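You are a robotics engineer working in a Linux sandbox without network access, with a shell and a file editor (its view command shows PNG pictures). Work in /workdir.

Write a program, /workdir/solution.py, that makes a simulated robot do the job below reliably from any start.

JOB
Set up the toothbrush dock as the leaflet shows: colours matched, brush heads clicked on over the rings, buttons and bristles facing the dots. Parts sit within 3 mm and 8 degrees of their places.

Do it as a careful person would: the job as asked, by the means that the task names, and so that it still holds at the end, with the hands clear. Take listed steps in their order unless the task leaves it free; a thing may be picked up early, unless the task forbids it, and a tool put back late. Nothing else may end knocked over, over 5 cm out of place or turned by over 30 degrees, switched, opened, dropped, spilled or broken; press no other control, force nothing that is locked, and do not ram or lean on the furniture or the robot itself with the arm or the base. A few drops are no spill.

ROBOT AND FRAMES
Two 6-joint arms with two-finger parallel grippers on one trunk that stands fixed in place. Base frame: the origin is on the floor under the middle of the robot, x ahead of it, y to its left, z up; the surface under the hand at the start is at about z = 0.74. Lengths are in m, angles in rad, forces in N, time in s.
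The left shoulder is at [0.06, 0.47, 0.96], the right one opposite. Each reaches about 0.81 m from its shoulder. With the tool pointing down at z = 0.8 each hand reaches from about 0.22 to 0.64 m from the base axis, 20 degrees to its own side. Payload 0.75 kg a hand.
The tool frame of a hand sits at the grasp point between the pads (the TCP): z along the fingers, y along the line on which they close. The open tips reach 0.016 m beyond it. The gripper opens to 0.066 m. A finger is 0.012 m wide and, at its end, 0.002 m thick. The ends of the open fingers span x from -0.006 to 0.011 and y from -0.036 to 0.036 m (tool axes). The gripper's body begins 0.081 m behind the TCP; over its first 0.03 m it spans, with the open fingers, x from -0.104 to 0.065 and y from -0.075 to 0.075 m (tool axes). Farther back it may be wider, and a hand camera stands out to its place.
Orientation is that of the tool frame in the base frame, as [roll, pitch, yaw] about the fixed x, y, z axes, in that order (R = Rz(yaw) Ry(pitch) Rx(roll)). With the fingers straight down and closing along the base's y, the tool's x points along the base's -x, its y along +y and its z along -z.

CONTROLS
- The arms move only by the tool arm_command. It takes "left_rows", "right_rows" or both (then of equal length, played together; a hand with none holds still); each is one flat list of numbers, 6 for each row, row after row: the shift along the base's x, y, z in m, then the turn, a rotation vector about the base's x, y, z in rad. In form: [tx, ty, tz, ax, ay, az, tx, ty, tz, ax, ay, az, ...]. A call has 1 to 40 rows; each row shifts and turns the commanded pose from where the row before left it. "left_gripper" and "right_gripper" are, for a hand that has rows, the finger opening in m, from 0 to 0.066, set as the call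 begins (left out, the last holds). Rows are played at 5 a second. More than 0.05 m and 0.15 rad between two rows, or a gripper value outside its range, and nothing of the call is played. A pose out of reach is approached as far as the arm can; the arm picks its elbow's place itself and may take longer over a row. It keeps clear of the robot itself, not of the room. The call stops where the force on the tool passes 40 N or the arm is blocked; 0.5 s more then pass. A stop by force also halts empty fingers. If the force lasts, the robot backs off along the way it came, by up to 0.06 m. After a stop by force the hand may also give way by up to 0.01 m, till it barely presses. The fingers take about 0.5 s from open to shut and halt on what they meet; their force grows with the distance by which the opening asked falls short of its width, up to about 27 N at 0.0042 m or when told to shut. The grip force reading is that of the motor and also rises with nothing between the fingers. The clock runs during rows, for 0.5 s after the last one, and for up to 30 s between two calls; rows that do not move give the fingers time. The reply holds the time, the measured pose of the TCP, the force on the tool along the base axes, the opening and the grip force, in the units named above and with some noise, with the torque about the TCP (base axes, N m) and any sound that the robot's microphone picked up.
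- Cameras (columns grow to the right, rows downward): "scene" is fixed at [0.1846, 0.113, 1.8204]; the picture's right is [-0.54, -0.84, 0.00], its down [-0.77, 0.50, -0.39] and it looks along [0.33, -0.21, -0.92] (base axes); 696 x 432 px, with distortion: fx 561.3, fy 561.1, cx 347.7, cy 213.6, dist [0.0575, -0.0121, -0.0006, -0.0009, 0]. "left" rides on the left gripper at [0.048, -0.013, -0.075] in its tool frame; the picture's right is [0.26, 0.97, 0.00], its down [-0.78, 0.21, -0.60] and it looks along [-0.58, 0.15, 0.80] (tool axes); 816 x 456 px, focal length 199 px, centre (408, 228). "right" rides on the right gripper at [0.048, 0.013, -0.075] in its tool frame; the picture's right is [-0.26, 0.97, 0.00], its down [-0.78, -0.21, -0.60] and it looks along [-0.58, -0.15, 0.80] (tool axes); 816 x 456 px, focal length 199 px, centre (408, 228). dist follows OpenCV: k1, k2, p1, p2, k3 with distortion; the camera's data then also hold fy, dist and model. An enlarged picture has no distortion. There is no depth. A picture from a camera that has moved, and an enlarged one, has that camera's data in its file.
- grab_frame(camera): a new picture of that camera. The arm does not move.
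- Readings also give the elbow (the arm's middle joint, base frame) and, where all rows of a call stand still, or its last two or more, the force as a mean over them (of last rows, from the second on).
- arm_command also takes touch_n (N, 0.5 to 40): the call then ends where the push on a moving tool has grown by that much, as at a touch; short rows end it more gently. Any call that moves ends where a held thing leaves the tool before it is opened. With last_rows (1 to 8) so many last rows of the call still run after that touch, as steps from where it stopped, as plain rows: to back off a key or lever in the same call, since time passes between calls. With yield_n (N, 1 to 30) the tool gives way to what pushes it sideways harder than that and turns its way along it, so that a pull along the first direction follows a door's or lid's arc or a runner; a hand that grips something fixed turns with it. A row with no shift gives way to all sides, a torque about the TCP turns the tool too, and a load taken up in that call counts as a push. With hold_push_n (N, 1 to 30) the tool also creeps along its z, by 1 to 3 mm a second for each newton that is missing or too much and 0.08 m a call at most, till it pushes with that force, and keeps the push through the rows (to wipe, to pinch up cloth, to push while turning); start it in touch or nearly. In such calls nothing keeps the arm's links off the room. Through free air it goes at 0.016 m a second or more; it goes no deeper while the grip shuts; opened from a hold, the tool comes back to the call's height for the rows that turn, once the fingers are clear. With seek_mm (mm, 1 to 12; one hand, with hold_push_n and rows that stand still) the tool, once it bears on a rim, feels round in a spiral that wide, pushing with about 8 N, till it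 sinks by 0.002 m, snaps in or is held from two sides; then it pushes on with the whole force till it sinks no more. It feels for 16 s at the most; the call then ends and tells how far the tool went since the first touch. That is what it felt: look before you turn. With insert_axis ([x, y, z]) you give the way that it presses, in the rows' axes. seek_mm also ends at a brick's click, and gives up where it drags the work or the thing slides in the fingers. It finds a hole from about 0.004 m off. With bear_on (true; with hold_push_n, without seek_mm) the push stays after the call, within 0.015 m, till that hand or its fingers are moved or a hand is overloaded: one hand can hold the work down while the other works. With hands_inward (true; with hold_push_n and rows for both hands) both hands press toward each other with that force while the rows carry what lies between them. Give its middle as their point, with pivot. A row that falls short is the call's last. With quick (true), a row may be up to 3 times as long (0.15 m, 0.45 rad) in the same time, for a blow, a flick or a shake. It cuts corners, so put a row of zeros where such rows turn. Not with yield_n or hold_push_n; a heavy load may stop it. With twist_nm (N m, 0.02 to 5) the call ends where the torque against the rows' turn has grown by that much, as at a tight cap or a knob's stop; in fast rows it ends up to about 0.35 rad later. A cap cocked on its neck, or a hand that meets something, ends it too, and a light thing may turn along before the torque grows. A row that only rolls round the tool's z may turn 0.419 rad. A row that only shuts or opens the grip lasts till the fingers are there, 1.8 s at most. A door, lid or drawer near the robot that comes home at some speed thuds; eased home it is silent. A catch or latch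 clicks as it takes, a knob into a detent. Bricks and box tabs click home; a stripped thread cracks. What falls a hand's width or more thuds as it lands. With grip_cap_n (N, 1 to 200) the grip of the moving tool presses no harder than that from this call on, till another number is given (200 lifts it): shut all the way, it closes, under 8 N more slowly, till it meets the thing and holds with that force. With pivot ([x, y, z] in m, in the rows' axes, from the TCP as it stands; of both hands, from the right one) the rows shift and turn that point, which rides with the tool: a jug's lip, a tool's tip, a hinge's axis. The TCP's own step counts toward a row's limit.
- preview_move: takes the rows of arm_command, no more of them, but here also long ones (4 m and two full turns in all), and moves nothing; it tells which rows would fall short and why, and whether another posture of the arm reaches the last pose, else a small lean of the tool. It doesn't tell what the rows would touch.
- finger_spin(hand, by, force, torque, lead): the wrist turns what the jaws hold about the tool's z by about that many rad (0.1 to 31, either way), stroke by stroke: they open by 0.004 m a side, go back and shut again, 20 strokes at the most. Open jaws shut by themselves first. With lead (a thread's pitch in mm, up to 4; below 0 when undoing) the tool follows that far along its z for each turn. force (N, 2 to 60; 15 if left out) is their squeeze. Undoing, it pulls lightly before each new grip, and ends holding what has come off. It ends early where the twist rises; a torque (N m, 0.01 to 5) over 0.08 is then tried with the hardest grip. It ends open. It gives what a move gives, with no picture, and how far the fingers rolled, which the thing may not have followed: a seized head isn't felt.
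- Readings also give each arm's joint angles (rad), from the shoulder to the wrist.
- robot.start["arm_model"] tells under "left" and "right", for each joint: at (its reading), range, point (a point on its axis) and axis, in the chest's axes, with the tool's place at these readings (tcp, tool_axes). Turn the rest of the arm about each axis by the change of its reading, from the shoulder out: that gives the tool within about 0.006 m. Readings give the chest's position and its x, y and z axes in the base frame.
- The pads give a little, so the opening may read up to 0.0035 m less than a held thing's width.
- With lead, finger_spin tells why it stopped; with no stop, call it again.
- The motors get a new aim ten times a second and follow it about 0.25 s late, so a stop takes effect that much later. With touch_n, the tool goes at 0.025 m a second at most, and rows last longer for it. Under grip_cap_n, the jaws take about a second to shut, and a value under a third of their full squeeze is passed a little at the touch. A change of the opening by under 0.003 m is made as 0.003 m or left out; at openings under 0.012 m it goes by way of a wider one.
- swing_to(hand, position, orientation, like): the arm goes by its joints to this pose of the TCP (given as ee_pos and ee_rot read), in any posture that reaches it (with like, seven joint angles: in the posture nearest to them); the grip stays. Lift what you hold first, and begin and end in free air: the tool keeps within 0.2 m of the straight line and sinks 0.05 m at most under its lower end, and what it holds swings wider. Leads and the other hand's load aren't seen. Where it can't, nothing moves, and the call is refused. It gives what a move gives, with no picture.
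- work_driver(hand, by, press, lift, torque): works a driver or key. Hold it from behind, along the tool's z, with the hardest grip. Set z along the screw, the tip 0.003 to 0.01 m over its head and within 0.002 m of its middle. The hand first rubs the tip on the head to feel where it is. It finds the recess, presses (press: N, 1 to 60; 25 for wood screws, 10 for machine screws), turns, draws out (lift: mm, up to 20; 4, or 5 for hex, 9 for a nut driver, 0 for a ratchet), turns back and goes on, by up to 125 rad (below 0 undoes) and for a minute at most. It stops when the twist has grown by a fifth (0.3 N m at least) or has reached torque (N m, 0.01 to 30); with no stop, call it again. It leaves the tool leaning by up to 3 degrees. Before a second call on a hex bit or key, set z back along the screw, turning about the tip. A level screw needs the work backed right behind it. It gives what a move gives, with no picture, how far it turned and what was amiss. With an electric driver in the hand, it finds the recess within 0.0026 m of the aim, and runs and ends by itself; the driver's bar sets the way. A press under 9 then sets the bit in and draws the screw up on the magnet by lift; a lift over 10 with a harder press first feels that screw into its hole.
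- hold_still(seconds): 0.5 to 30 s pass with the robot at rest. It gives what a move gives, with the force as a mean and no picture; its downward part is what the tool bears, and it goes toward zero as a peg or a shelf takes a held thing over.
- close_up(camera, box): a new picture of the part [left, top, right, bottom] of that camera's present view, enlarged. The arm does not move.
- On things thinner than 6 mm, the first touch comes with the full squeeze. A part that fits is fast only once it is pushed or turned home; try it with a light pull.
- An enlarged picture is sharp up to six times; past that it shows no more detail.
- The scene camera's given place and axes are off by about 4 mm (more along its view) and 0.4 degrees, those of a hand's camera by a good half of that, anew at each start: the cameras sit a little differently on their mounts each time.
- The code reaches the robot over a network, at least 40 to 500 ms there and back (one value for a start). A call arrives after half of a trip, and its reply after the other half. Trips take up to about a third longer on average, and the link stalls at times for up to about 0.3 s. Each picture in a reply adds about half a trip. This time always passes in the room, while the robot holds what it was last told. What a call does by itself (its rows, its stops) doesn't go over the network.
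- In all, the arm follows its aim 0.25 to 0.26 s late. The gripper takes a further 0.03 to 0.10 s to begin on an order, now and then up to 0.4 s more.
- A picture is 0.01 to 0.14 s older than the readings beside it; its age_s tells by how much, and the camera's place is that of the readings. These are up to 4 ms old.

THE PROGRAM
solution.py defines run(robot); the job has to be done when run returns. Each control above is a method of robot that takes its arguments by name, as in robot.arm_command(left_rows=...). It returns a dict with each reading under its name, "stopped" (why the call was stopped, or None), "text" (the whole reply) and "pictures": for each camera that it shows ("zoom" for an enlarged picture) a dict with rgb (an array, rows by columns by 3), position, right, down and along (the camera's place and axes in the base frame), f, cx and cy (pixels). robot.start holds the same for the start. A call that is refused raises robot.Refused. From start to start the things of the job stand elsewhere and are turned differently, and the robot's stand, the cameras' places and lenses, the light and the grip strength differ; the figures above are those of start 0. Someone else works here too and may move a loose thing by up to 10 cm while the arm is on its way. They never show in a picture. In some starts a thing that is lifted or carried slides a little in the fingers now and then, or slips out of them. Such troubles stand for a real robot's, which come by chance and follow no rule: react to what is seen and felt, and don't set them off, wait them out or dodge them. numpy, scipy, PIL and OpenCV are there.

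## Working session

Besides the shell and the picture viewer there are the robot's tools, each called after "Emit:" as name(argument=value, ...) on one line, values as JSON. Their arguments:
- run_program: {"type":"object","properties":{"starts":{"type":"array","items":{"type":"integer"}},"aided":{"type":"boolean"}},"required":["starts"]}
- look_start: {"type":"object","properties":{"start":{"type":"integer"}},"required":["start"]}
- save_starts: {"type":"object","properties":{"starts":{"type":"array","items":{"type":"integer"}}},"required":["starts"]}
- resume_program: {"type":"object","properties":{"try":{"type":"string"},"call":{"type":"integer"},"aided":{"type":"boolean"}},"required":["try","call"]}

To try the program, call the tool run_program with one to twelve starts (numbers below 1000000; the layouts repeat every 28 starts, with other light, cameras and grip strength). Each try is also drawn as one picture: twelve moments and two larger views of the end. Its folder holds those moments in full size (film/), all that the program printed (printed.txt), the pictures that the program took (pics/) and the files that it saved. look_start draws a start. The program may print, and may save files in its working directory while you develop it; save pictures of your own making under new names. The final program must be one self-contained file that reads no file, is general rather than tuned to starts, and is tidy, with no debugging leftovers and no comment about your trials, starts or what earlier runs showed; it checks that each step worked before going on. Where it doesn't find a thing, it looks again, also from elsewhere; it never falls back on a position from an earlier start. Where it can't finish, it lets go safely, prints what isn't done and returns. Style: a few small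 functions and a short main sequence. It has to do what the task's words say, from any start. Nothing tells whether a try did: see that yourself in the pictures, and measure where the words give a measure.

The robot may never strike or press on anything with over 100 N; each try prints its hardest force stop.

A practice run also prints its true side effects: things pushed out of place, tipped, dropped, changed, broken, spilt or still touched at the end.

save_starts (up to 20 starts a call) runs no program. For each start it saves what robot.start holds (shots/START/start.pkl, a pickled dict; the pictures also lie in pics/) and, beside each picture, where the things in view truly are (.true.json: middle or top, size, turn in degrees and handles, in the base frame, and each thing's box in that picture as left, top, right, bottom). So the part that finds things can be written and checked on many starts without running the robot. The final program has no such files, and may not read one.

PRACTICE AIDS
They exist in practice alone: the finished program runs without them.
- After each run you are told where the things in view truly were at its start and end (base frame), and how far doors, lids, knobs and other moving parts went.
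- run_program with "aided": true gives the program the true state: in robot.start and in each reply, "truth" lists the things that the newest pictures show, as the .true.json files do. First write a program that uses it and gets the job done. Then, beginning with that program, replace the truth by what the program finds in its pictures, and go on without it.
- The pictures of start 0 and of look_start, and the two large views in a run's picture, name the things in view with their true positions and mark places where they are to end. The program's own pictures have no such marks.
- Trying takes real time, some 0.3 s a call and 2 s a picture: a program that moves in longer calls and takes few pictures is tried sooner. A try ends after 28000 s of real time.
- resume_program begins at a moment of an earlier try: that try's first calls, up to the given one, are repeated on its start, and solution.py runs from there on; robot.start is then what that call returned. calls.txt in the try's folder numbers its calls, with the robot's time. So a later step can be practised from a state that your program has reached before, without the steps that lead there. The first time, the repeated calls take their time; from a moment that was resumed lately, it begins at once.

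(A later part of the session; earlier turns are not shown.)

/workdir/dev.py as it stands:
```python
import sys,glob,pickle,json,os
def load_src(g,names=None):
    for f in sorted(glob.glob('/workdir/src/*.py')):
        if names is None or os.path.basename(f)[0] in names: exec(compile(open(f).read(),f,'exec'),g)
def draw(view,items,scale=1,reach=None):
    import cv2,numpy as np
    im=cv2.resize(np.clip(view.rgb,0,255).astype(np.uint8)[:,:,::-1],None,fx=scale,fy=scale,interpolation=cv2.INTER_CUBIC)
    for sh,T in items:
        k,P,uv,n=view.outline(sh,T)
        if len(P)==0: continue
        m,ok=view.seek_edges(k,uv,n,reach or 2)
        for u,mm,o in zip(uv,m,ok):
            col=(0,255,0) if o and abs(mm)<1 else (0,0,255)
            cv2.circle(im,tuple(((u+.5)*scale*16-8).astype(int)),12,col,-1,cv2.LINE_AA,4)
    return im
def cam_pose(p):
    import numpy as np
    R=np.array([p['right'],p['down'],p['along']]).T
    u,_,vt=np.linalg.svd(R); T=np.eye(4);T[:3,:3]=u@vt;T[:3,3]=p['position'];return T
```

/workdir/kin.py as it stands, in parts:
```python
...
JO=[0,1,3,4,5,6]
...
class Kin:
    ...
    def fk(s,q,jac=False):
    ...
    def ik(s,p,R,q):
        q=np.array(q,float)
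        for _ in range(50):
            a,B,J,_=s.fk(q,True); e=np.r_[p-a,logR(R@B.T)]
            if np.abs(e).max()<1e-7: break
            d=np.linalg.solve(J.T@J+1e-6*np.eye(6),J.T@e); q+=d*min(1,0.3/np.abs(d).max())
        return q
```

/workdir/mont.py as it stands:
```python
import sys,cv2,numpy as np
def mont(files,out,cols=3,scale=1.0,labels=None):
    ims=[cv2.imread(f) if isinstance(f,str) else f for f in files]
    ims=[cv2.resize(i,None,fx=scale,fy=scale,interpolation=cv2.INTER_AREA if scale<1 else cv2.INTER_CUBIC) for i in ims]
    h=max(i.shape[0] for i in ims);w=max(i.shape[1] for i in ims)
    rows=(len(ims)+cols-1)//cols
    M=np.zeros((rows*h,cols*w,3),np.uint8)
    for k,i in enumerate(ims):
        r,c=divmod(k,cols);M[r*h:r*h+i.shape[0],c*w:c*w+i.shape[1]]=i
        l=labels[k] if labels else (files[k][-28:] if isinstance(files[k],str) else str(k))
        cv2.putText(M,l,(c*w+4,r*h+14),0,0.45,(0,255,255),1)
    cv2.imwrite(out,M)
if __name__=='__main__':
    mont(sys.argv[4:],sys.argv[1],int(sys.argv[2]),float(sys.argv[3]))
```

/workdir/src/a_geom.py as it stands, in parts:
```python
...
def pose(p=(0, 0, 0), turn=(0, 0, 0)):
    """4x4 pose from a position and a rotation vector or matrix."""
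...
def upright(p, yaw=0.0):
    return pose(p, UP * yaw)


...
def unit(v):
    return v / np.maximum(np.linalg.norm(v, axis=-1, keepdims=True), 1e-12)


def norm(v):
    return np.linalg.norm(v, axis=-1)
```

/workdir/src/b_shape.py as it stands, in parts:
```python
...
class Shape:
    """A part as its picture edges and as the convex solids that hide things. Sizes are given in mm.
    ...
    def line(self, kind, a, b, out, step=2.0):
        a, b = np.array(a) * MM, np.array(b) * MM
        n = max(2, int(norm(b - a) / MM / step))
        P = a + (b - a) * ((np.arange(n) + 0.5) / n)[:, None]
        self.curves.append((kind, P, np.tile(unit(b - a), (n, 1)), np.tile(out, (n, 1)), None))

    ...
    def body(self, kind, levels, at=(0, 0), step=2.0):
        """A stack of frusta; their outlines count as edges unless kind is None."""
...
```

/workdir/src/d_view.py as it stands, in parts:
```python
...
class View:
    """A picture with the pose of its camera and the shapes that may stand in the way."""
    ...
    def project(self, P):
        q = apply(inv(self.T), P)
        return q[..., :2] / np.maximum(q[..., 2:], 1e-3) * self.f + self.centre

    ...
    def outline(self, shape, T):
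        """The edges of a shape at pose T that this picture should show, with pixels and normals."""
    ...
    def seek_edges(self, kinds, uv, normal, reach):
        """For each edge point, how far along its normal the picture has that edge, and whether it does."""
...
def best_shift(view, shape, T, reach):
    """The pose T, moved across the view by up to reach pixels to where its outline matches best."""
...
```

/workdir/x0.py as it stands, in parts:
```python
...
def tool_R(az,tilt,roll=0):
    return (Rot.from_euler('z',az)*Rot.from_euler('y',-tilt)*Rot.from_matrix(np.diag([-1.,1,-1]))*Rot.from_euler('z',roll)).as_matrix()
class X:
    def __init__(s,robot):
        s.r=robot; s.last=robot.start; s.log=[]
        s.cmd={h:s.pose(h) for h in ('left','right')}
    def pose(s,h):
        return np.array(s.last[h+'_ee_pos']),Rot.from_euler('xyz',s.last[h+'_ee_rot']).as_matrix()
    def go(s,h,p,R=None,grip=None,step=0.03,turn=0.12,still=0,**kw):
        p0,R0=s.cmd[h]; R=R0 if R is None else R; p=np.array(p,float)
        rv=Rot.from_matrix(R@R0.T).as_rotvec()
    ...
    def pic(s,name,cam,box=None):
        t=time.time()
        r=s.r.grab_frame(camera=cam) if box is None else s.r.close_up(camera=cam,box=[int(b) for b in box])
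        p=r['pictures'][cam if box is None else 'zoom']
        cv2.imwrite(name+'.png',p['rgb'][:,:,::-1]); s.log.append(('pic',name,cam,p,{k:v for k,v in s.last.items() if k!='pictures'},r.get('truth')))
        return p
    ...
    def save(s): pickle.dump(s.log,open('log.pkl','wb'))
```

```bash
cd /workdir; cat > bundle.py <<'E'
import numpy as np
def bundle(G,make,par,free,obs,iters=4,spread=(.02,)*3+(.2,)*3,verbose=True):
    """obs: list of [view,T]"""
    fit,apply,moved=G['fit'],G['apply'],G['moved']
    for it in range(iters):
        sh=make(par); shs=[make({**par,k:par[k]+1e-3}) for k in free]
        H=np.eye(len(free))*1e-2; g=np.zeros(len(free)); res=[]
        for o in obs:
            v=o[0]; o[1],share=fit([v],sh,o[1],spread,reach=(4,3,2) if it else (8,6,4,3,2)); T=o[1]
            k,P,uv,n=v.outline(sh,T)
            if share<0.2: continue
            m,ok=v.seek_edges(k,uv,n,3 if it>0 else 5)
            A=np.array([((v.project(apply(moved(T,d),P))-uv)*n).sum(1)/1e-5 for d in np.eye(6)*1e-5]).T
            B=[]
            for s2 in shs:
                k2,P2,uv2,_=v.outline(s2,T)
                if len(P2)!=len(P):
                    j=np.linalg.norm(P[:,None]-P2[None],axis=2).argmin(1); uv2=uv2[j]
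                b=((uv2-uv)*n).sum(1)/1e-3; b[np.abs(b)>50]=0; B.append(b)
            B=np.array(B).T; w=ok/(1+(m/(0.7 if it>1 else 2))**2)**2
            AA=(A.T*w)@A+np.diag(1/np.array(spread)**2); AB=(A.T*w)@B
            H+=(B.T*w)@B-AB.T@np.linalg.solve(AA,AB); g+=(B.T*w)@m-AB.T@np.linalg.solve(AA,(A.T*w)@m)
            res.append(np.median(np.abs(m[ok])))
        d=np.linalg.solve(H,g)
        for k,x in zip(free,d): par[k]+=x
        if verbose: print(it,len(res),'med res %.3f'%np.mean(res),'step %.3f'%np.abs(d).max())
    sd=np.sqrt(np.diag(np.linalg.inv(H)))*.4
    print(' '.join(f'{k}={par[k]:.2f}({s:.2f})' for k,s in zip(free,sd)))
    return par
E
cat > t_dock.py <<'E'
from dev import *
from bundle import bundle
load_src(globals(),'abd')
from mont import mont
np.set_printoptions(precision=2,suppress=True,linewidth=170)
TINTS={k:np.array(v) for k,v in dict(teal=(-.5,.27),pink=(.27,-.06),blue=(-.17,.48),yellow=(.12,-.85),green=(-.2,-.18),orange=(.36,-.62)).items()}
par=dict(L=148,W=44,pr=20,pz=15.5,pz0=2,dz=18,dx=-86,dy=-25,dr=6,sx=-86,sy=7,sz=42,a=14,b=12,r=9,oa=17.2,ob=15.2,orr=12,tx=-126,ty=7,tz=36,tr=10.8,tor=13.7,bx=110,by=3,bz=26,br=26,bor=29)
def make(p):
    s=Shape()
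    s.rim('light',(p['pz'],p['L'],p['W'],p['pr']),half=-1,step=5)
    s.rim('light',(p['pz0'],p['L'],p['W'],p['pr']),half=1,step=5)
    s.body(None,[(0,148,44,20),(15,148,44,20)])
    for i,c in enumerate(('teal','pink','blue','yellow')):
        s.rim(c,(p['dz'],p['dr']),(p['dx']+44*i,p['dy']))
        at=(p['sx']+44*i,p['sy'])
        s.rim('dark',(p['sz'],p['a'],p['b'],p['r']),at,step=3)
        s.rim('light',(p['sz'],p['oa'],p['ob'],p['orr']),at,step=3)
        s.body(None,[(18,17.2,15.2,12),(41.8,17.2,15.2,12)],at)
    for k in 'tb':
        at=(p[k+'x'],p[k+'y'])
        s.rim('dark',(p[k+'z'],p[k+'r']),at,step=3); s.rim('light',(p[k+'z'],p[k+'or']),at,step=3)
    return s
sh=make(par); obs=[]; ims=[]
for st in (5,27,13):
    log=pickle.load(open(f'runs/007_start{st}/log.pkl','rb'))
    for l in log:
        if l[0]!='pic' or l[2]=='scene': continue
        t=[t for t in l[5] if 'dock' in t['name']]
        if not t: continue
        t=t[0]; T0=upright([*t['centre'][:2],TABLE],t['yaw']*DEG)
        v=View(l[3],cam_pose(l[3]))
        best=None
        for roll in (-4,0,4):
            T1=pose(v.eye,unit(T0[:3,3]-v.eye)*roll*DEG)@pose(-v.eye)@T0
            T,sc=best_shift(v,sh,T1,30); T,share=fit([v],sh,T,(.02,)*3+(.1,)*3,reach=(8,6,4,3,2))
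            if best is None or share>best[1]: best=(T,share)
        T,share=best
        if share>.3: obs.append([v,T,st,l,T0])
        if len(ims)<8: ims.append(draw(v,[(sh,T)]))
print(len(obs))
mont(ims,'v/a.png',2)
free=[k for k in par if k not in ('sz',)]
par=bundle(globals(),make,par,free,obs,5)
pickle.dump([(o[2],o[3][2],o[3][4],o[0].T,o[1],o[4],fit([o[0]],make(par),o[1],(.02,)*3+(.1,)*3,reach=(2,))[1]) for o in obs],open('dockobs.pkl','wb'))
E
time python3 t_dock.py
```

```text
132
0 132 med res 0.760 step 3.970
1 132 med res 0.277 step 1.382
2 132 med res 0.214 step 0.483
3 132 med res 0.199 step 0.199
4 132 med res 0.196 step 0.094
L=147.90(0.03) W=43.80(0.02) pr=20.28(0.06) pz=20.76(0.04) pz0=5.04(0.04) dz=22.86(0.02) dx=-86.06(0.03) dy=-25.92(0.02) dr=5.51(0.01) sx=-86.04(0.03) sy=6.06(0.02) a=13.11(0.01) b=11.13(0.01) r=8.12(0.04) oa=17.52(0.01) ob=15.74(0.02) orr=12.60(0.05) tx=-126.20(0.03) ty=5.92(0.03) tz=36.31(0.03) tr=9.97(0.02) tor=14.26(0.02) bx=109.93(0.02) by=0.04(0.02) bz=29.84(0.02) br=25.57(0.01) bor=28.72(0.01)
real	0m54.223s
user	0m51.786s
sys	0m2.897s
```

View /workdir/v/a.png

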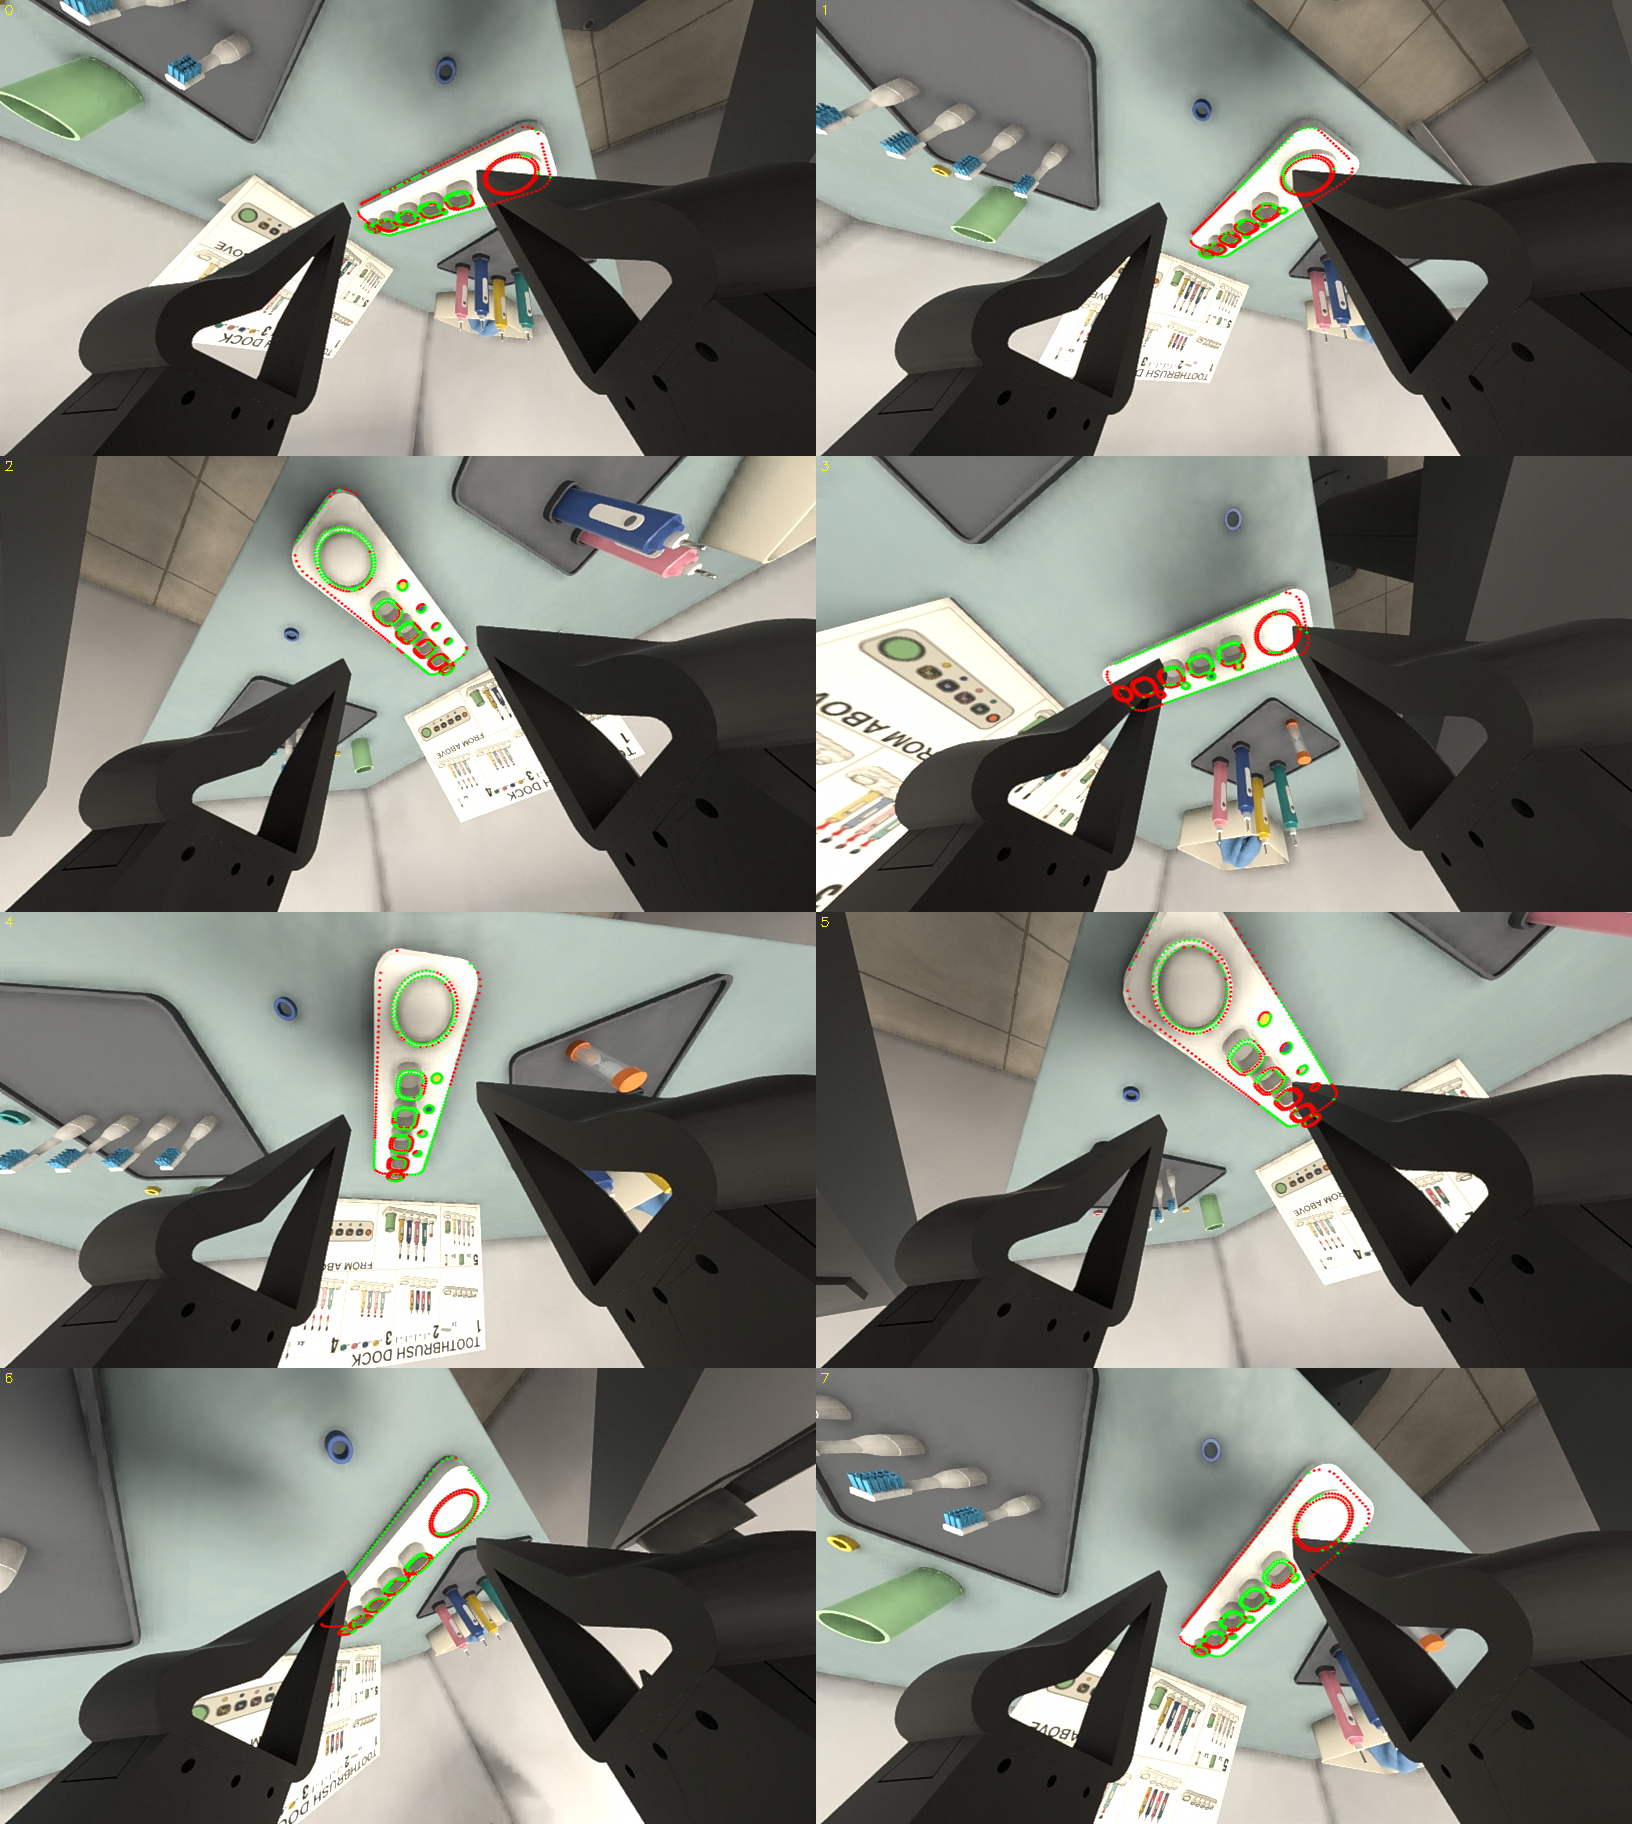

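```bash
cd /workdir; cat > t_err.py <<'E'
from dev import *
load_src(globals(),'a')
from kin import *
from scipy.optimize import least_squares
np.set_printoptions(precision=1,suppress=True,linewidth=190)
obs=pickle.load(open('dockobs.pkl','rb'))
data={}
for st in (5,27,13):
  s0=pickle.load(open(f'shots/{st}/start.pkl','rb'))
  log=pickle.load(open(f'runs/007_start{st}/log.pkl','rb'))
  cmd={l[4]['time_s']:l for l in log if l[0]=='go'}
  for h in ('right','left'):
    K=Kin(s0,h); rows=[]
    for s,hh,r,Tc,T,T0,share in obs:
        if s!=st or hh!=h or share<.45: continue
        Tt=pose(r[h+'_ee_pos'],Rot.from_euler('xyz',r[h+'_ee_rot']).as_matrix())
        true=T0@inv(T)@Tt
        q=np.array(r[h+'_joint angles'])[JO]
        qm=K.ik(Tt[:3,3],Tt[:3,:3],q); qt=K.ik(true[:3,3],true[:3,:3],q)
        c=cmd[r['time_s']]; qc=K.ik(c[2],c[3],q)
        g=gap(Tt,true)
        rows.append((qm,qt,qc,Tt,true,inv(Tt)@Tc))
        if st==5: print(st,h,'q',np.degrees(qm),'dq mrad',(qt-qm)*1e3,'dx',g[:3]*1e3,np.degrees(g[3:]),'cmd',(qc-qm)*1e3)
    data[st,h]=(K,rows)
    d=np.array([r[1]-r[0] for r in rows])*1e3; print(st,h,len(d),d.mean(0),d.std(0))
    M=np.array([gap(rows[0][5],r[5]) for r in rows]); print('mount',M.std(0)*1e3,rows[0][5][:3,3]*1e3)
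pickle.dump(data,open('errdata.pkl','wb'))
E
python3 t_err.py
```

```text
5 right q [ 54.9   4.4 119.1 -18.5  37.2   4.7] dq mrad [  4.1  14.5 -15.9 -28.3  19.2  16.3] dx [ 3.3  0.1 -0.9] [-1.3 -0.6 -0. ] cmd [  9.7 -14.5  -0.2 -33.7   2.9  35.3]
5 right q [ 64.2   8.4 116.8 -22.8  43.5  36.5] dq mrad [ -1.5  12.3 -13.2 -18.4  15.5   3.5] dx [ 4.  -0.4 -0.6] [-1.1 -0.6  0. ] cmd [  7.4  21.1 -25.3  -1.5  14.9   8.2]
5 right q [ 68.8  26.7  78.3 -21.3  65.2 103.6] dq mrad [  0.3   3.3   2.8 -19.8   0.4  14.9] dx [ 2.8 -1.6 -1.4] [-0.4 -0.8 -0.5] cmd [ -0.6  -2.    2.6  16.5 -13.7  -1.3]
5 right q [ 50.2  23.8  82.7   1.9  72.4 -29.2] dq mrad [  3.2   5.8   0.  -26.    1.2  15.6] dx [ 2.3 -2.6 -2.8] [-1.2 -0.8 -0.3] cmd [  8.2   3.4  -0.3 -16.3  -9.5  16.7]
5 right q [58.1 23.7 87.7 -3.4 58.3 41.4] dq mrad [  3.4  11.2  -7.9 -25.   10.4  14.9] dx [ 2.2 -1.5 -3.1] [-1.3 -0.6 -0.2] cmd [  3.  -18.1  -1.    6.6  -0.1   2. ]
5 right q [ 67.3  27.3  88.  -24.8  60.1 113.6] dq mrad [  1.8   9.   -5.  -20.3   7.1  14.6] dx [ 2.5 -0.7 -1.6] [-0.7 -0.8 -0.3] cmd [ -3.6   6.4 -14.4  18.9  -4.2  -8.2]
5 right q [ 36.6   9.5 128.1  63.1  28.8 -66.8] dq mrad [  22.7   11.5  -31.2 -100.6    4.9  103.6] dx [-1.3  5.2 -1.3] [-1.9  0.4  0.9] cmd [  2.5  -7.   -0.8 -19.7  -2.3  16.3]
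5 right q [49.  21.6 92.5  1.5 62.9  2.9] dq mrad [  3.7   9.9  -6.8 -25.5   9.5  15.4] dx [ 1.9 -2.2 -2.7] [-1.4 -0.5 -0.1] cmd [  7.7  11.2 -14.6  -5.6  10.2  11.1]
5 right q [ 60.   15.9 108.5 -19.9  49.4  32.4] dq mrad [  1.1  13.5 -14.9 -21.   17.9   8.5] dx [ 3.6 -0.5 -0.8] [-1.2 -0.6 -0. ] cmd [  6.6 -24.4   1.4  -9.8   6.9  18.3]
5 right q [ 64.5  28.8  80.7 -10.   67.9  58.4] dq mrad [  2.5  11.   -7.9 -22.9  10.9  13.4] dx [ 2.7 -1.5 -2.4] [-1.1 -0.8 -0.3] cmd [ -2.6   7.2 -17.6  12.1  11.5  -4.8]
5 right q [ 31.8   4.8 114.5  19.5  44.1 -72.9] dq mrad [ 14.4  13.  -22.5 -50.3  21.2  41.4] dx [ 1.   0.8 -1. ] [-2.   0.1  0.4] cmd [  9.4 -30.2  14.5 -21.2 -21.6  19.8]
5 right q [ 29.5  12.1 116.   37.9  42.5 -69.2] dq mrad [ 17.9  13.7 -32.2 -68.   24.4  63.1] dx [ 0.2  2.3 -1. ] [-2.3  0.5  0.9] cmd [  6.1   2.   11.8 -17.  -19.2  21.5]
5 right q [56.5 27.5 67.1 -0.1 84.7 20.5] dq mrad [  3.1   4.9   1.8 -25.1   3.9  12.9] dx [ 2.3 -2.8 -2.9] [-1.3 -0.9 -0.5] cmd [  4.1   3.3 -11.   -3.2   9.9   5.8]
5 right q [ 56.   16.9 111.1 -19.4  37.1  18.8] dq mrad [  3.9  14.8 -17.2 -26.5  21.3  15.6] dx [ 3.   0.1 -1.5] [-1.4 -0.5 -0. ] cmd [  6.  -29.3   9.7 -20.4   2.3  25.2]
5 right q [ 59.6  16.4  96.2 -10.1  50.3  61.9] dq mrad [  4.1  11.2  -6.5 -24.9   9.2  15. ] dx [ 1.9 -0.8 -3. ] [-1.1 -0.6 -0.1] cmd [ -0.3 -19.4 -15.2  18.5   6.8  -5.3]
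5 right q [ 45.8  32.7  69.9   2.2  77.6 -68.6] dq mrad [  4.6  10.3  -8.9 -27.    7.3  15.3] dx [ 2.4 -1.8 -2.8] [-1.4 -0.7 -0.3] cmd [  9.5 -10.4  14.8 -29.  -22.   16.1]
5 right q [ 57.7  21.9  87.7 -10.5  63.2  19.8] dq mrad [  4.4  14.2 -14.6 -27.5  18.1  17.5] dx [ 2.9 -1.1 -1.7] [-1.5 -0.8 -0.4] cmd [  4.5 -28.6  -4.4  -5.3  15.8  14.3]
5 right q [ 25.7  15.7  94.5  18.2  59.9 -91.8] dq mrad [ 15.8  15.5 -32.9 -47.5  29.5  37.6] dx [1.6 1.  0.2] [-2.3  0.2  0.2] cmd [  8.1  -9.8  11.2 -24.6 -25.   15. ]
5 right q [63.7 24.8 79.1 -2.8 72.  43.6] dq mrad [  2.8  11.6  -7.4 -24.2  10.2  13.9] dx [ 2.8 -1.6 -3.2] [-1.3 -0.8 -0.3] cmd [  0.8  11.5 -20.3   8.3  19.1  -0.3]
5 right q [ 59.1  19.5 107.5 -14.4  30.8  28.9] dq mrad [  1.2  13.  -11.7 -22.5  11.4  11.9] dx [ 2.5 -0.  -2.8] [-1.  -0.4  0.1] cmd [  3.9 -25.9 -10.2  -8.   22.4  13.4]
5 right q [ 39.7  25.4  78.6   3.   74.3 -42.3] dq mrad [  5.5  10.9 -11.8 -29.4  13.1  16.4] dx [ 2.1 -2.2 -2. ] [-1.7 -0.5 -0.2] cmd [ 10.9   1.5  -1.7 -29.5  -5.5  16. ]
5 right q [ 36.6  32.4  76.1   1.5  72.7 -62.9] dq mrad [  9.1   9.5 -11.8 -34.4  13.8  26.2] dx [ 1.2 -1.7 -1.4] [-1.9 -0.6 -0.3] cmd [  8.1  -9.   16.1 -25.6 -28.3  16.8]
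5 right 22 [  5.8  11.1 -12.5 -32.5  12.7  23.1] [ 6.1  3.1  9.8 18.7  7.4 21.6]
mount [0.5 0.4 0.2 0.7 0.7 0.8] [ 47.2  13.  -75.1]
5 left q [ 51.1  26.8  71.    2.3  77.9 -35.9] dq mrad [-16.7   3.2 -15.7   2.4  42.8   4.7] dx [3.1 8.5 2.7] [1.2 1.2 1.1] cmd [  6.3  -2.2  21.5 -22.1 -42.7  10. ]
5 left q [54.1 17.5 88.2  4.5 66.6  5.1] dq mrad [-12.7   9.  -27.2  -4.2  57.4  12.9] dx [2.8 6.8 3. ] [1.9 1.3 1.2] cmd [  8.3 -20.3   6.6 -15.9 -14.7  14.2]
5 left q [45.7 27.7 67.9  2.9 78.8 -0.8] dq mrad [-10.3  14.3 -33.8  -4.2  54.9  14.7] dx [2.1 6.4 2.5] [1.6 1.3 1.3] cmd [  4.3  16.5 -15.7 -24.3  -2.7   4.4]
5 left q [53.1 45.4 39.5 -0.5 90.8 17.1] dq mrad [ -8.2  29.8 -69.4  -5.8  78.3  14.7] dx [2.1 6.8 3.7] [1.9 1.1 1.4] cmd [  3.2  30.  -47.7 -16.3  20.8   5. ]
5 left q [ 49.6  45.5  42.7   2.8  85.1 -19.2] dq mrad [-10.9  15.4 -38.8   0.3  56.3  14.2] dx [2.  7.2 2.4] [1.4 1.3 1.3] cmd [  6.2 -25.4  20.7 -26.2 -32.9   4.3]
5 left q [56.4 27.7 73.2  3.  70.1  6.7] dq mrad [ -8.4  12.7 -33.   -7.5  60.   18.5] dx [2.6 6.2 2.4] [2.1 1.1 1.3] cmd [  9.1 -28.2   1.6 -23.2  -5.   15.8]
5 left q [ 58.3  40.   50.6   3.3  86.2 -11.9] dq mrad [ -4.5  11.  -33.8 -12.   59.   23.2] dx [1.4 6.9 3.8] [2.2 0.6 1.4] cmd [ 12.   14.9 -21.5 -29.4   4.9   6.1]
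5 left q [ 47.8  17.1  94.4  10.   57.6 -18.2] dq mrad [-10.7  10.2 -29.7  -7.7  59.9  18.5] dx [1.9 5.7 2.5] [1.8 1.6 0.9] cmd [  9.4 -25.9  12.1 -31.4 -25.1  28.6]
5 left q [54.1 17.2 93.7  8.  50.3  0.5] dq mrad [-13.6   5.5 -20.8   0.9  54.2  12.2] dx [2.1 6.5 1.2] [1.6 1.7 1.1] cmd [ 11.7   5.4 -14.5 -28.5 -13.3  25.6]
5 left q [66.4 35.9 60.2 -6.1 82.5 58. ] dq mrad [ -8.4  14.2 -33.7  -7.5  59.3  14. ] dx [3.6 6.7 2.8] [2.2 0.5 1.6] cmd [ -2.   28.6 -35.5   2.7  17.1   2.1]
5 left q [ 49.9  25.2  81.8   9.5  60.9 -45.3] dq mrad [-13.8   3.2 -14.6   3.1  44.4  11. ] dx [1.6 7.  1.6] [1.2 1.6 1.1] cmd [  7.8 -30.6  17.8 -26.3 -37.8  13.9]
5 left q [57.6 23.8 83.6  5.3 60.7 17.9] dq mrad [-11.3   8.6 -28.4  -4.   61.6  15.8] dx [2.7 6.7 2.6] [2.  1.4 1.2] cmd [  5.6 -11.  -16.1 -13.7   8.4  11. ]
5 left q [ 43.3  22.9  77.9   7.6  74.8 -28.7] dq mrad [-12.4  10.5 -27.5  -3.1  51.6  13.1] dx [2.  6.6 2.7] [1.4 1.5 1. ] cmd [  8.  -15.1   4.9 -27.3 -25.7  10.3]
5 left q [60.5 35.9 53.  -3.4 86.  43.1] dq mrad [ -6.9  13.8 -33.4  -7.7  57.1  16. ] dx [2.2 6.9 2.4] [2.  0.7 1.5] cmd [  1.8  24.5 -27.8  -6.   14.4   5.9]
5 left q [ 50.6  30.3  68.7   3.2  77.4 -16.2] dq mrad [ -9.1  11.9 -32.5  -6.8  56.8  16.6] dx [2.2 6.4 3.3] [1.8 1.1 1.2] cmd [  6.9 -27.8   5.5 -21.3 -16.7  10.7]
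5 left q [ 53.2  12.5 102.8   4.6  44.9 -22.3] dq mrad [-14.8   6.5 -22.8   2.1  55.7   8.5] dx [2.6 6.3 1.2] [1.6 1.7 1.1] cmd [ 12.3 -13.8   8.2 -34.5 -31.5  33.9]
5 left q [52.7 23.2 76.9 -1.4 72.1 -8.6] dq mrad [-10.9   6.3 -20.   -3.6  45.9  13.3] dx [2.3 7.  2.2] [1.5 1.  1.4] cmd [  8.9  18.3 -13.2 -29.5  -5.7  21.2]
5 left q [49.8 35.8 61.1  5.5 71.7 -0.1] dq mrad [-10.1   7.5 -24.   -1.8  50.5  16.4] dx [1.5 7.1 1.9] [1.5 1.4 1.2] cmd [  5.8  17.1 -20.8 -19.3  -1.6  18.3]
5 left q [ 66.   44.4  42.2 -10.   83.3  80.4] dq mrad [ -6.6  25.  -54.5  -5.8  70.7  13.1] dx [2.7 6.6 1.4] [2.  0.7 1.8] cmd [ -5.   18.7 -29.   11.7   9.8  -4.4]
5 left q [ 44.9  21.7  88.6   9.9  53.  -60.4] dq mrad [-12.4   7.  -21.2   0.5  49.5  13.5] dx [1.4 5.9 1. ] [1.2 1.8 1. ] cmd [  5.7 -34.3  28.8 -24.3 -44.1  14.9]
5 left q [ 53.   33.3  62.5   1.9  82.9 -11.6] dq mrad [-10.8   8.3 -25.4  -4.4  50.3  12.8] dx [2.5 7.3 3.3] [1.7 1.  1.2] cmd [  9.1  17.7 -14.4 -21.8  -3.2  14.9]
5 left q [ 38.3  39.6  51.7  11.6  81.5 -70.1] dq mrad [-12.3  18.  -40.6   2.1  56.5  16.1] dx [1.6 6.6 1.9] [1.1 1.8 0.9] cmd [  4.  -12.9  33.8 -15.4 -51.4  -1.7]
5 left 22 [-10.7  11.4 -30.9  -3.4  56.   14.3] [ 2.8  6.3 12.1  4.   7.8  3.6]
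mount [0.3 0.2 0.2 0.7 0.6 0.5] [ 46.8 -13.1 -74.9]
27 right 22 [  0.2   8.1  -9.9 -21.4  21.7 -30.4] [4.3 3.7 6.3 7.5 7.4 6.9]
mount [0.3 0.6 0.2 0.8 0.6 0.7] [ 47.   12.2 -74.9]
27 left 22 [ 13.    6.9 -12.7 -42.1  14.2 -72.8] [ 2.1  6.4 12.1  3.1  8.7  4.7]
mount [0.3 0.3 0.1 0.6 0.7 0.7] [ 47.7 -13.5 -75.1]
13 right 22 [  3.6   4.6 -22.6  -3.5  28.5 -15.2] [ 5.4  6.  17.4 44.8 20.9 49.1]
mount [0.5 0.4 0.2 0.9 0.7 0.5] [ 48.5  12.1 -75.3]
13 left 22 [-28.3  -2.6  -1.7  57.9  13.8 -28.2] [ 4.3  4.7 11.4  8.8 11.7  6.2]
mount [0.3 0.2 0.1 0.7 0.6 0.5] [ 47.9 -12.  -75. ]
```

```bash
cd /workdir; cat > t_err2.py <<'E'
from dev import *
load_src(globals(),'a')
from kin import *
from scipy.optimize import least_squares
np.set_printoptions(precision=1,suppress=True,linewidth=190)
obs=pickle.load(open('dockobs.pkl','rb'))
def grav(K,q):
    p,R,J,P=K.fk(q,True); A=J[3:].T
    pts=[(1,(P[1]+P[2])/2,0.8),(2,(P[2]+P[4])/2,0.7),(4,P[4]+R[:,2]*0.09-R[:,0]*0.01,0.65)]
    t=np.zeros(6)
    for j in range(6):
        for k,c,m in pts:
            if k>=j or (k==4) or (k==2 and j<=2): t[j]+=A[j]@np.cross(c-P[j],[0,0,-9.81*m])
    return t
for st in (5,27,13):
  s0=pickle.load(open(f'shots/{st}/start.pkl','rb'))
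  log=pickle.load(open(f'runs/007_start{st}/log.pkl','rb'))
  cmd={l[4]['time_s']:l for l in log if l[0]=='go'}
  for h in ('right','left'):
    K=Kin(s0,h); rows=[]
    M=inv(pose(s0[h+'_ee_pos'],Rot.from_euler('xyz',s0[h+'_ee_rot']).as_matrix()))@cam_pose(s0['pictures'][h])
    prev=None
    for s,hh,r,Tc,T,T0,share in obs:
        if s!=st or hh!=h: continue
        Tt=Tc@inv(M); q=np.array(r[h+'_joint angles'])[JO]
        qm=K.ik(Tt[:3,3],Tt[:3,:3],q); c=cmd[r['time_s']]; qc=K.ik(c[2],c[3],q)
        dirn=np.sign(qm-prev) if prev is not None else np.zeros(6); prev=qm
        if share>.45: rows.append((qm,inv(T)@Tc,T0,grav(K,qm),dirn))
    def res(x,use):
        out=[]
        for q,Tdc,T0,g,d in rows:
            dq=x[:6]+use[0]*x[15:21]*g+use[1]*x[21:27]*d
            p,R=K.fk(q+dq); 
            pred=pose(p,R)@pose(x[6:9],x[9:12])
            meas=moved(T0,np.r_[x[12:14],0,0,0,x[14]])@Tdc@inv(M)
            if use[2]: meas=moved(meas,np.r_[x[27:30],0,0,0]); 
            out.append(gap(pred,meas)*[1e3,1e3,1e3,300,300,300])
        return np.r_[np.ravel(out),x[:6]/.04,x[6:9]/.002,x[9:12]/.004,x[12:14]/.0004,x[14]/.005,x[15:21]/.01,x[21:27]/.01,x[27:30]/.004]
    for use in ((0,0,0),(1,0,0),(1,1,0),(1,1,1)):
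        f=least_squares(res,np.zeros(30),args=(use,),loss='soft_l1',x_scale=.01); x=f.x*1e3
        r=f.fun[:6*len(rows)].reshape(-1,6).std(0)*[1,1,1,57.3/300,57.3/300,57.3/300]
        print(st,h,use,' '.join('%.2f'%v for v in r),'off',x[:6],'mnt',x[6:12],'sag',x[15:21],'bl',x[21:27],x[27:])
E
python3 t_err2.py
```

```text
5 right (0, 0, 0) 0.36 0.69 1.19 0.39 0.09 0.10 off [  5.8   6.1  -9.6 -25.8  13.8  14.9] mnt [-0.2 -1.3  2.4  1.3  5.2  0.1] sag [0. 0. 0. 0. 0. 0.] bl [0. 0. 0. 0. 0. 0.] [0. 0. 0.]
5 right (1, 0, 0) 0.37 0.69 1.18 0.39 0.09 0.09 off [  5.9   5.2  -9.6 -26.2  13.6  15.3] mnt [-0.3 -1.2  2.4  1.2  4.8  0.1] sag [0.  0.2 0.  4.1 5.2 1.3] bl [0. 0. 0. 0. 0. 0.] [0. 0. 0.]
5 right (1, 1, 0) 0.37 0.71 1.13 0.39 0.09 0.09 off [  5.8   5.   -8.6 -25.8  13.6  15. ] mnt [-0.3 -1.2  2.2  1.5  4.5  0.1] sag [-0.   0.2 -0.2  4.5  3.4  1.4] bl [-0.  -0.4 -0.8 -0.1 -1.  -0.3] [0. 0. 0.]
5 right (1, 1, 1) 0.37 0.65 1.14 0.33 0.08 0.09 off [  4.3  13.9 -10.5 -26.3   9.4  14.7] mnt [-0.2 -1.5  4.8  1.4  3.4  0.1] sag [-0.  -0.5  0.4 10.5  5.3  1.2] bl [-0.2 -0.3 -0.7 -0.3 -1.  -0.2] [ 1.4 -0.1 -4.7]
5 left (0, 0, 0) 0.39 0.62 0.51 0.17 0.11 0.06 off [ -9.7  12.9 -19.4  -1.1  44.8  26. ] mnt [ 0.  -0.8 -3.9 -4.5 -2.8 -0.2] sag [0. 0. 0. 0. 0. 0.] bl [0. 0. 0. 0. 0. 0.] [0. 0. 0.]
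5 left (1, 0, 0) 0.38 0.63 0.42 0.16 0.10 0.06 off [-9.8 20.3 -7.6 -0.8 44.  24.6] mnt [ 0.2 -0.6 -4.4 -4.8 -2.4 -0.2] sag [-0.  -0.8 -4.6 -7.6  3.9  0. ] bl [0. 0. 0. 0. 0. 0.] [0. 0. 0.]
5 left (1, 1, 0) 0.39 0.63 0.42 0.16 0.09 0.06 off [-9.9 19.2 -6.8 -0.6 44.7 24.4] mnt [ 0.2 -0.6 -4.1 -5.1 -2.5 -0.2] sag [ 0.  -0.7 -4.9 -7.1  2.9  0.1] bl [ 0.  -0.2 -0.2  0.  -0.6 -0.2] [0. 0. 0.]
5 left (1, 1, 1) 0.40 0.47 0.40 0.15 0.10 0.06 off [-2.4 12.3 -3.6 -0.6 40.5 24.8] mnt [ 0.8 -0.5 -1.4 -5.  -3.4 -0.2] sag [ 0.  -0.4 -2.7 -3.7  3.3  0. ] bl [ 0.1 -0.2 -0.4 -0.1 -0.7  0. ] [-5.  -1.1 -3.4]
27 right (0, 0, 0) 0.36 0.61 0.40 0.21 0.15 0.08 off [  2.9  12.4 -12.4 -23.1  23.3 -20.5] mnt [ 0.3  0.2 -1.4 -2.1 -5.2 -0.2] sag [0. 0. 0. 0. 0. 0.] bl [0. 0. 0. 0. 0. 0.] [0. 0. 0.]
27 right (1, 0, 0) 0.34 0.60 0.42 0.20 0.13 0.07 off [  2.9  16.3  -9.6 -22.6  23.4 -20.8] mnt [ 0.5  0.1 -1.3 -2.  -4.4 -0.2] sag [ 0.  -0.6 -1.3 -8.5 -1.1 -0.8] bl [0. 0. 0. 0. 0. 0.] [0. 0. 0.]
27 right (1, 1, 0) 0.33 0.60 0.42 0.21 0.13 0.06 off [  2.9  15.9  -8.6 -22.7  23.7 -20.6] mnt [ 0.3  0.2 -1.2 -2.  -4.6 -0.2] sag [ 0.  -0.6 -1.6 -7.1 -0.7 -0.7] bl [ 0.3  0.1 -0.  -0.   0.  -0.3] [0. 0. 0.]
27 right (1, 1, 1) 0.26 0.55 0.40 0.18 0.12 0.07 off [  8.5  17.4  -7.8 -23.1  19.9 -19. ] mnt [ 0.6  0.2  0.5 -1.7 -6.1 -0.2] sag [ 0.  -0.8 -0.2 -1.3 -0.  -1. ] bl [ 0.3  0.1 -0.1 -0.2 -0.2 -0.1] [-2.9  1.2 -3.3]
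27 left (0, 0, 0) 0.58 0.64 0.71 0.18 0.17 0.09 off [ 11.2   6.4  -7.3 -42.6   8.9 -75.4] mnt [-0.1 -1.1 -1.   1.  -0.5  0.4] sag [0. 0. 0. 0. 0. 0.] bl [0. 0. 0. 0. 0. 0.] [0. 0. 0.]
27 left (1, 0, 0) 0.59 0.64 0.74 0.17 0.15 0.09 off [ 11.1   9.2  -0.9 -42.2   8.7 -76. ] mnt [-0.  -1.  -0.9  0.6 -0.6  0.4] sag [ 0.  -0.3 -2.6 -1.2  9.5 -0.1] bl [0. 0. 0. 0. 0. 0.] [0. 0. 0.]
27 left (1, 1, 0) 0.61 0.62 0.74 0.17 0.15 0.09 off [ 11.1   9.2   0.5 -41.9  10.1 -76.1] mnt [ 0.1 -1.  -0.6  0.3 -0.6  0.4] sag [ 0.  -0.3 -3.4 -0.9  6.7  0.1] bl [-0.1  0.  -0.2 -0.2 -0.9 -0.7] [0. 0. 0.]
27 left (1, 1, 1) 0.59 0.51 0.73 0.17 0.15 0.09 off [  9.5  10.1   1.9 -42.    4.5 -76.9] mnt [ 0.4 -0.8  0.8  0.4 -1.3  0.4] sag [-0.  -0.4 -1.8  0.2  6.1  0. ] bl [-0.2 -0.1 -0.3 -0.3 -0.9 -0.5] [ 0.6  1.2 -3.5]
13 right (0, 0, 0) 0.95 1.01 3.38 0.54 0.55 0.26 off [  6.   10.4 -19.2 -14.9  17.2  -8.2] mnt [ 1.4 -0.4 -1.7 -8.1  8.9 -0.1] sag [0. 0. 0. 0. 0. 0.] bl [0. 0. 0. 0. 0. 0.] [0. 0. 0.]
13 right (1, 0, 0) 0.87 0.95 3.36 0.56 0.56 0.24 off [  5.9  11.4 -29.6 -14.5  16.1  -8.1] mnt [ 1.5 -0.4 -1.8 -8.   9.3 -0.1] sag [ 0.  -0.2  3.9 -5.3  3.2  0.4] bl [0. 0. 0. 0. 0. 0.] [0. 0. 0.]
13 right (1, 1, 0) 0.90 0.93 3.40 0.56 0.56 0.24 off [  5.7  11.  -29.4 -14.9  16.9  -7.7] mnt [ 1.3 -0.2 -1.5 -7.9  8.9 -0.1] sag [-0.  -0.3  4.1 -3.5  0.7  0.7] bl [ 0.9 -0.2 -1.1  0.8 -2.3  0.2] [0. 0. 0.]
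13 right (1, 1, 1) 1.02 0.93 3.34 0.48 0.44 0.22 off [  4.7  45.3 -37.8 -15.1   6.2  -5.9] mnt [ 1.  -0.3  4.6 -6.9  5.3 -0.1] sag [ 0.  -2.6  4.2  8.3  2.2 -0.4] bl [ 0.1 -0.4 -1.  -0.  -2.9  0.6] [  3.8   3.  -13.3]
13 left (0, 0, 0) 0.81 0.54 1.54 0.33 0.24 0.10 off [-24.5  -0.5  -2.5  51.6  13.6 -23.9] mnt [ 0.4  0.9 -0.8  6.8 -3.6  0.2] sag [0. 0. 0. 0. 0. 0.] bl [0. 0. 0. 0. 0. 0.] [0. 0. 0.]
13 left (1, 0, 0) 0.81 0.54 1.55 0.32 0.25 0.10 off [-24.5   1.2   5.   51.7  13.7 -24.2] mnt [ 0.4  0.9 -0.8  6.6 -3.7  0.2] sag [ 0.  -0.2 -2.7 -1.   1.   0.5] bl [0. 0. 0. 0. 0. 0.] [0. 0. 0.]
13 left (1, 1, 0) 0.75 0.47 1.52 0.33 0.24 0.10 off [-24.1   4.1   2.   51.7  13.7 -24.4] mnt [ 0.7  1.1 -1.1  6.7 -3.6  0.2] sag [ 0.  -0.4 -2.2 -2.3  1.2  0.4] bl [-0.6  1.   1.4 -0.3  0.5  0.5] [0. 0. 0.]
13 left (1, 1, 1) 0.71 0.47 1.52 0.33 0.24 0.09 off [-25.4  -0.1   4.8  51.5  12.2 -25.2] mnt [ 1.   1.3 -0.3  7.  -4.1  0.2] sag [ 0.  -0.2 -1.5 -1.7  1.2  0.3] bl [-0.6  1.   1.4 -0.3  0.5  0.5] [-0.   1.3 -0.9]
```

```bash
cd /workdir; python3 - <<'E'
s=open('x0.py').read()
s=s.replace("class X:","""import builtins
_f=None
def print(*a):
    global _f
    if _f is None: _f=open('out.txt','w')
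    builtins.print(*a,file=_f,flush=True)
class X:""")
open('x0.py','w').write(s)
E
cat > solution.py <<'E'
import sys; sys.path.insert(0,'/workdir')
from x0 import *
from kin import *
def run(robot):
    x=X(robot); D=np.radians
    x.go('left',[0.3,0.45,1.1]); 
    h='right'; K=Kin(robot.start,h)
    x.go(h,[0.42,-0.05,0.95],tool_R(D(45),D(25)),still=3)
    q0=K.ik(*x.cmd[h],np.array(x.last[h+'_joint angles'])[JO])
    rec=[]
    seq=list(range(2,60,2))+list(range(60,-60,-2))+list(range(-60,20,2))+[20]*4+[-30,-30,-30,30,30,30,0,0,40,40,45,45,50,50,0,0,-10,-10,-15,-15]
    for d in seq:
        q=q0+d*1e-3*np.array([.5,1,-1,1,1,1]); x.go(h,*K.fk(q))
        rec.append((x.last['time_s'],q,K.ik(*x.pose(h),q),x.last[h+'_wrist_force'],x.last[h+'_wrist_torque'],np.array(x.last[h+'_joint angles'])[JO]))
    pickle.dump(rec,open('rec.pkl','wb'))
    x.go(h,[0.45,-0.12,1.1],tool_R(D(60),D(70)))
    x.go('left',[0.42,0.1,1.1],tool_R(D(-60),D(70)))
    for g in (0.066,0.045,0.025,0.012,0.0):
        x.go(h,x.cmd[h][0],grip=g,still=3); x.go('left',x.cmd['left'][0],grip=g,still=3)
        for hh in ('left','right'):
            x.pic(f'f{hh}{int(g*1000)}',hh); x.pic(f'z{hh}{int(g*1000)}',hh,[408-136,228-76,408+136,228+76])
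    x.save()
E
```

```text
(no output)
```

Emit:
run_program(starts=[27])

```text
start 27: the program ran to its end; ended at 189 s after 187 calls; force stops 0; side effects: none; picture: runs/008_start27/film.png
truly, at the start (base frame, m): toothbrush dock middle [0.424, -0.041, 0.761], turned -137.0 degrees; teal toothbrush handle middle [0.429, 0.311, 0.82], turned -78.0 degrees; teal marker ring middle [0.556, -0.453, 0.749], turned -153.0 degrees; pink toothbrush handle middle [0.52, 0.217, 0.82], turned -78.0 degrees; pink marker ring middle [0.416, -0.5, 0.744], turned 35.0 degrees; blue toothbrush handle middle [0.451, 0.203, 0.82], turned -78.0 degrees; blue marker ring middle [0.48, -0.237, 0.744], turned 98.0 degrees; yellow toothbrush handle middle [0.498, 0.325, 0.82], turned -78.0 degrees; yellow marker ring middle [0.434, -0.336, 0.749], turned 130.0 degrees; rinse beaker middle [0.634, -0.192, 0.781], turned 41.0 degrees; sand timer middle [0.427, 0.254, 0.785], turned 30.0 degrees; brush head middle [0.468, -0.299, 0.785], turned -90.0 degrees; brush head middle [0.468, -0.343, 0.785], turned -90.0 degrees; brush head middle [0.468, -0.387, 0.785], turned -90.0 degrees; brush head middle [0.468, -0.431, 0.785], turned -90.0 degrees; brush head tray middle [0.465, -0.365, 0.749], turned -90.0 degrees
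truly, at the end (base frame, m): toothbrush dock middle [0.424, -0.041, 0.761], turned -137.0 degrees; teal toothbrush handle middle [0.429, 0.311, 0.82], turned -78.0 degrees; teal marker ring middle [0.556, -0.453, 0.749], turned -153.0 degrees; pink toothbrush handle middle [0.52, 0.217, 0.82], turned -78.0 degrees; pink marker ring middle [0.416, -0.5, 0.744], turned 35.0 degrees; blue toothbrush handle middle [0.451, 0.203, 0.82], turned -78.0 degrees; blue marker ring middle [0.48, -0.237, 0.744], turned 98.0 degrees; yellow toothbrush handle middle [0.498, 0.325, 0.82], turned -78.0 degrees; yellow marker ring middle [0.434, -0.336, 0.749], turned 130.0 degrees; rinse beaker middle [0.634, -0.192, 0.781], turned 41.0 degrees; sand timer middle [0.427, 0.254, 0.785], turned 30.0 degrees; brush head middle [0.468, -0.299, 0.785], turned -90.0 degrees; brush head middle [0.468, -0.343, 0.785], turned -90.0 degrees; brush head middle [0.468, -0.387, 0.785], turned -90.0 degrees; brush head middle [0.468, -0.431, 0.785], turned -90.0 degrees; handle tray middle [0.435, 0.256, 0.748], turned -78.0 degrees
```

```bash
cd /workdir; python3 - <<'E'
import pickle,numpy as np
try:
    import matplotlib; matplotlib.use('Agg'); import matplotlib.pyplot as plt
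except Exception as e: print(e); plt=None
r=pickle.load(open('runs/008_start27/rec.pkl','rb'))
c=np.array([a[1] for a in r])*1e3;m=np.array([a[2] for a in r])*1e3
print(c[0])
if plt:
    f,ax=plt.subplots(6,1,figsize=(16,14))
    for j in range(6):
        ax[j].plot(c[:,j]-c[0,j],'-');ax[j].plot(m[:,j]-c[0,j],'.-');ax[j].plot(c[:,j]-m[:,j],'.');ax[j].grid()
    plt.tight_layout();plt.savefig('v/a.png')
else:
    import cv2
    im=np.full((6*260,1500,3),255,np.uint8)
    for j in range(6):
        for k in range(-60,61,10): cv2.line(im,(0,130+j*260-2*k),(1500,130+j*260-2*k),(200,200,200) if k else (0,0,0))
        for a,col in ((c[:,j]-c[0,j],(255,0,0)),(m[:,j]-c[0,j],(0,0,255)),(c[:,j]-m[:,j],(0,150,0))):
            for i,v in enumerate(a): cv2.circle(im,(10+i*9,int(130+j*260-2*v)),2,col,-1)
    cv2.imwrite('v/a.png',im)
E
cd runs/008_start27; python3 ../../mont.py ../../v/b.png 2 1 fleft66.png fright66.png zleft25.png zright25.png fleft12.png fright12.png
```

```text
No module named 'matplotlib'
[ 877.09689988  431.48827758 1397.79127553  -47.55118564  880.93257854
  114.79124007]
```

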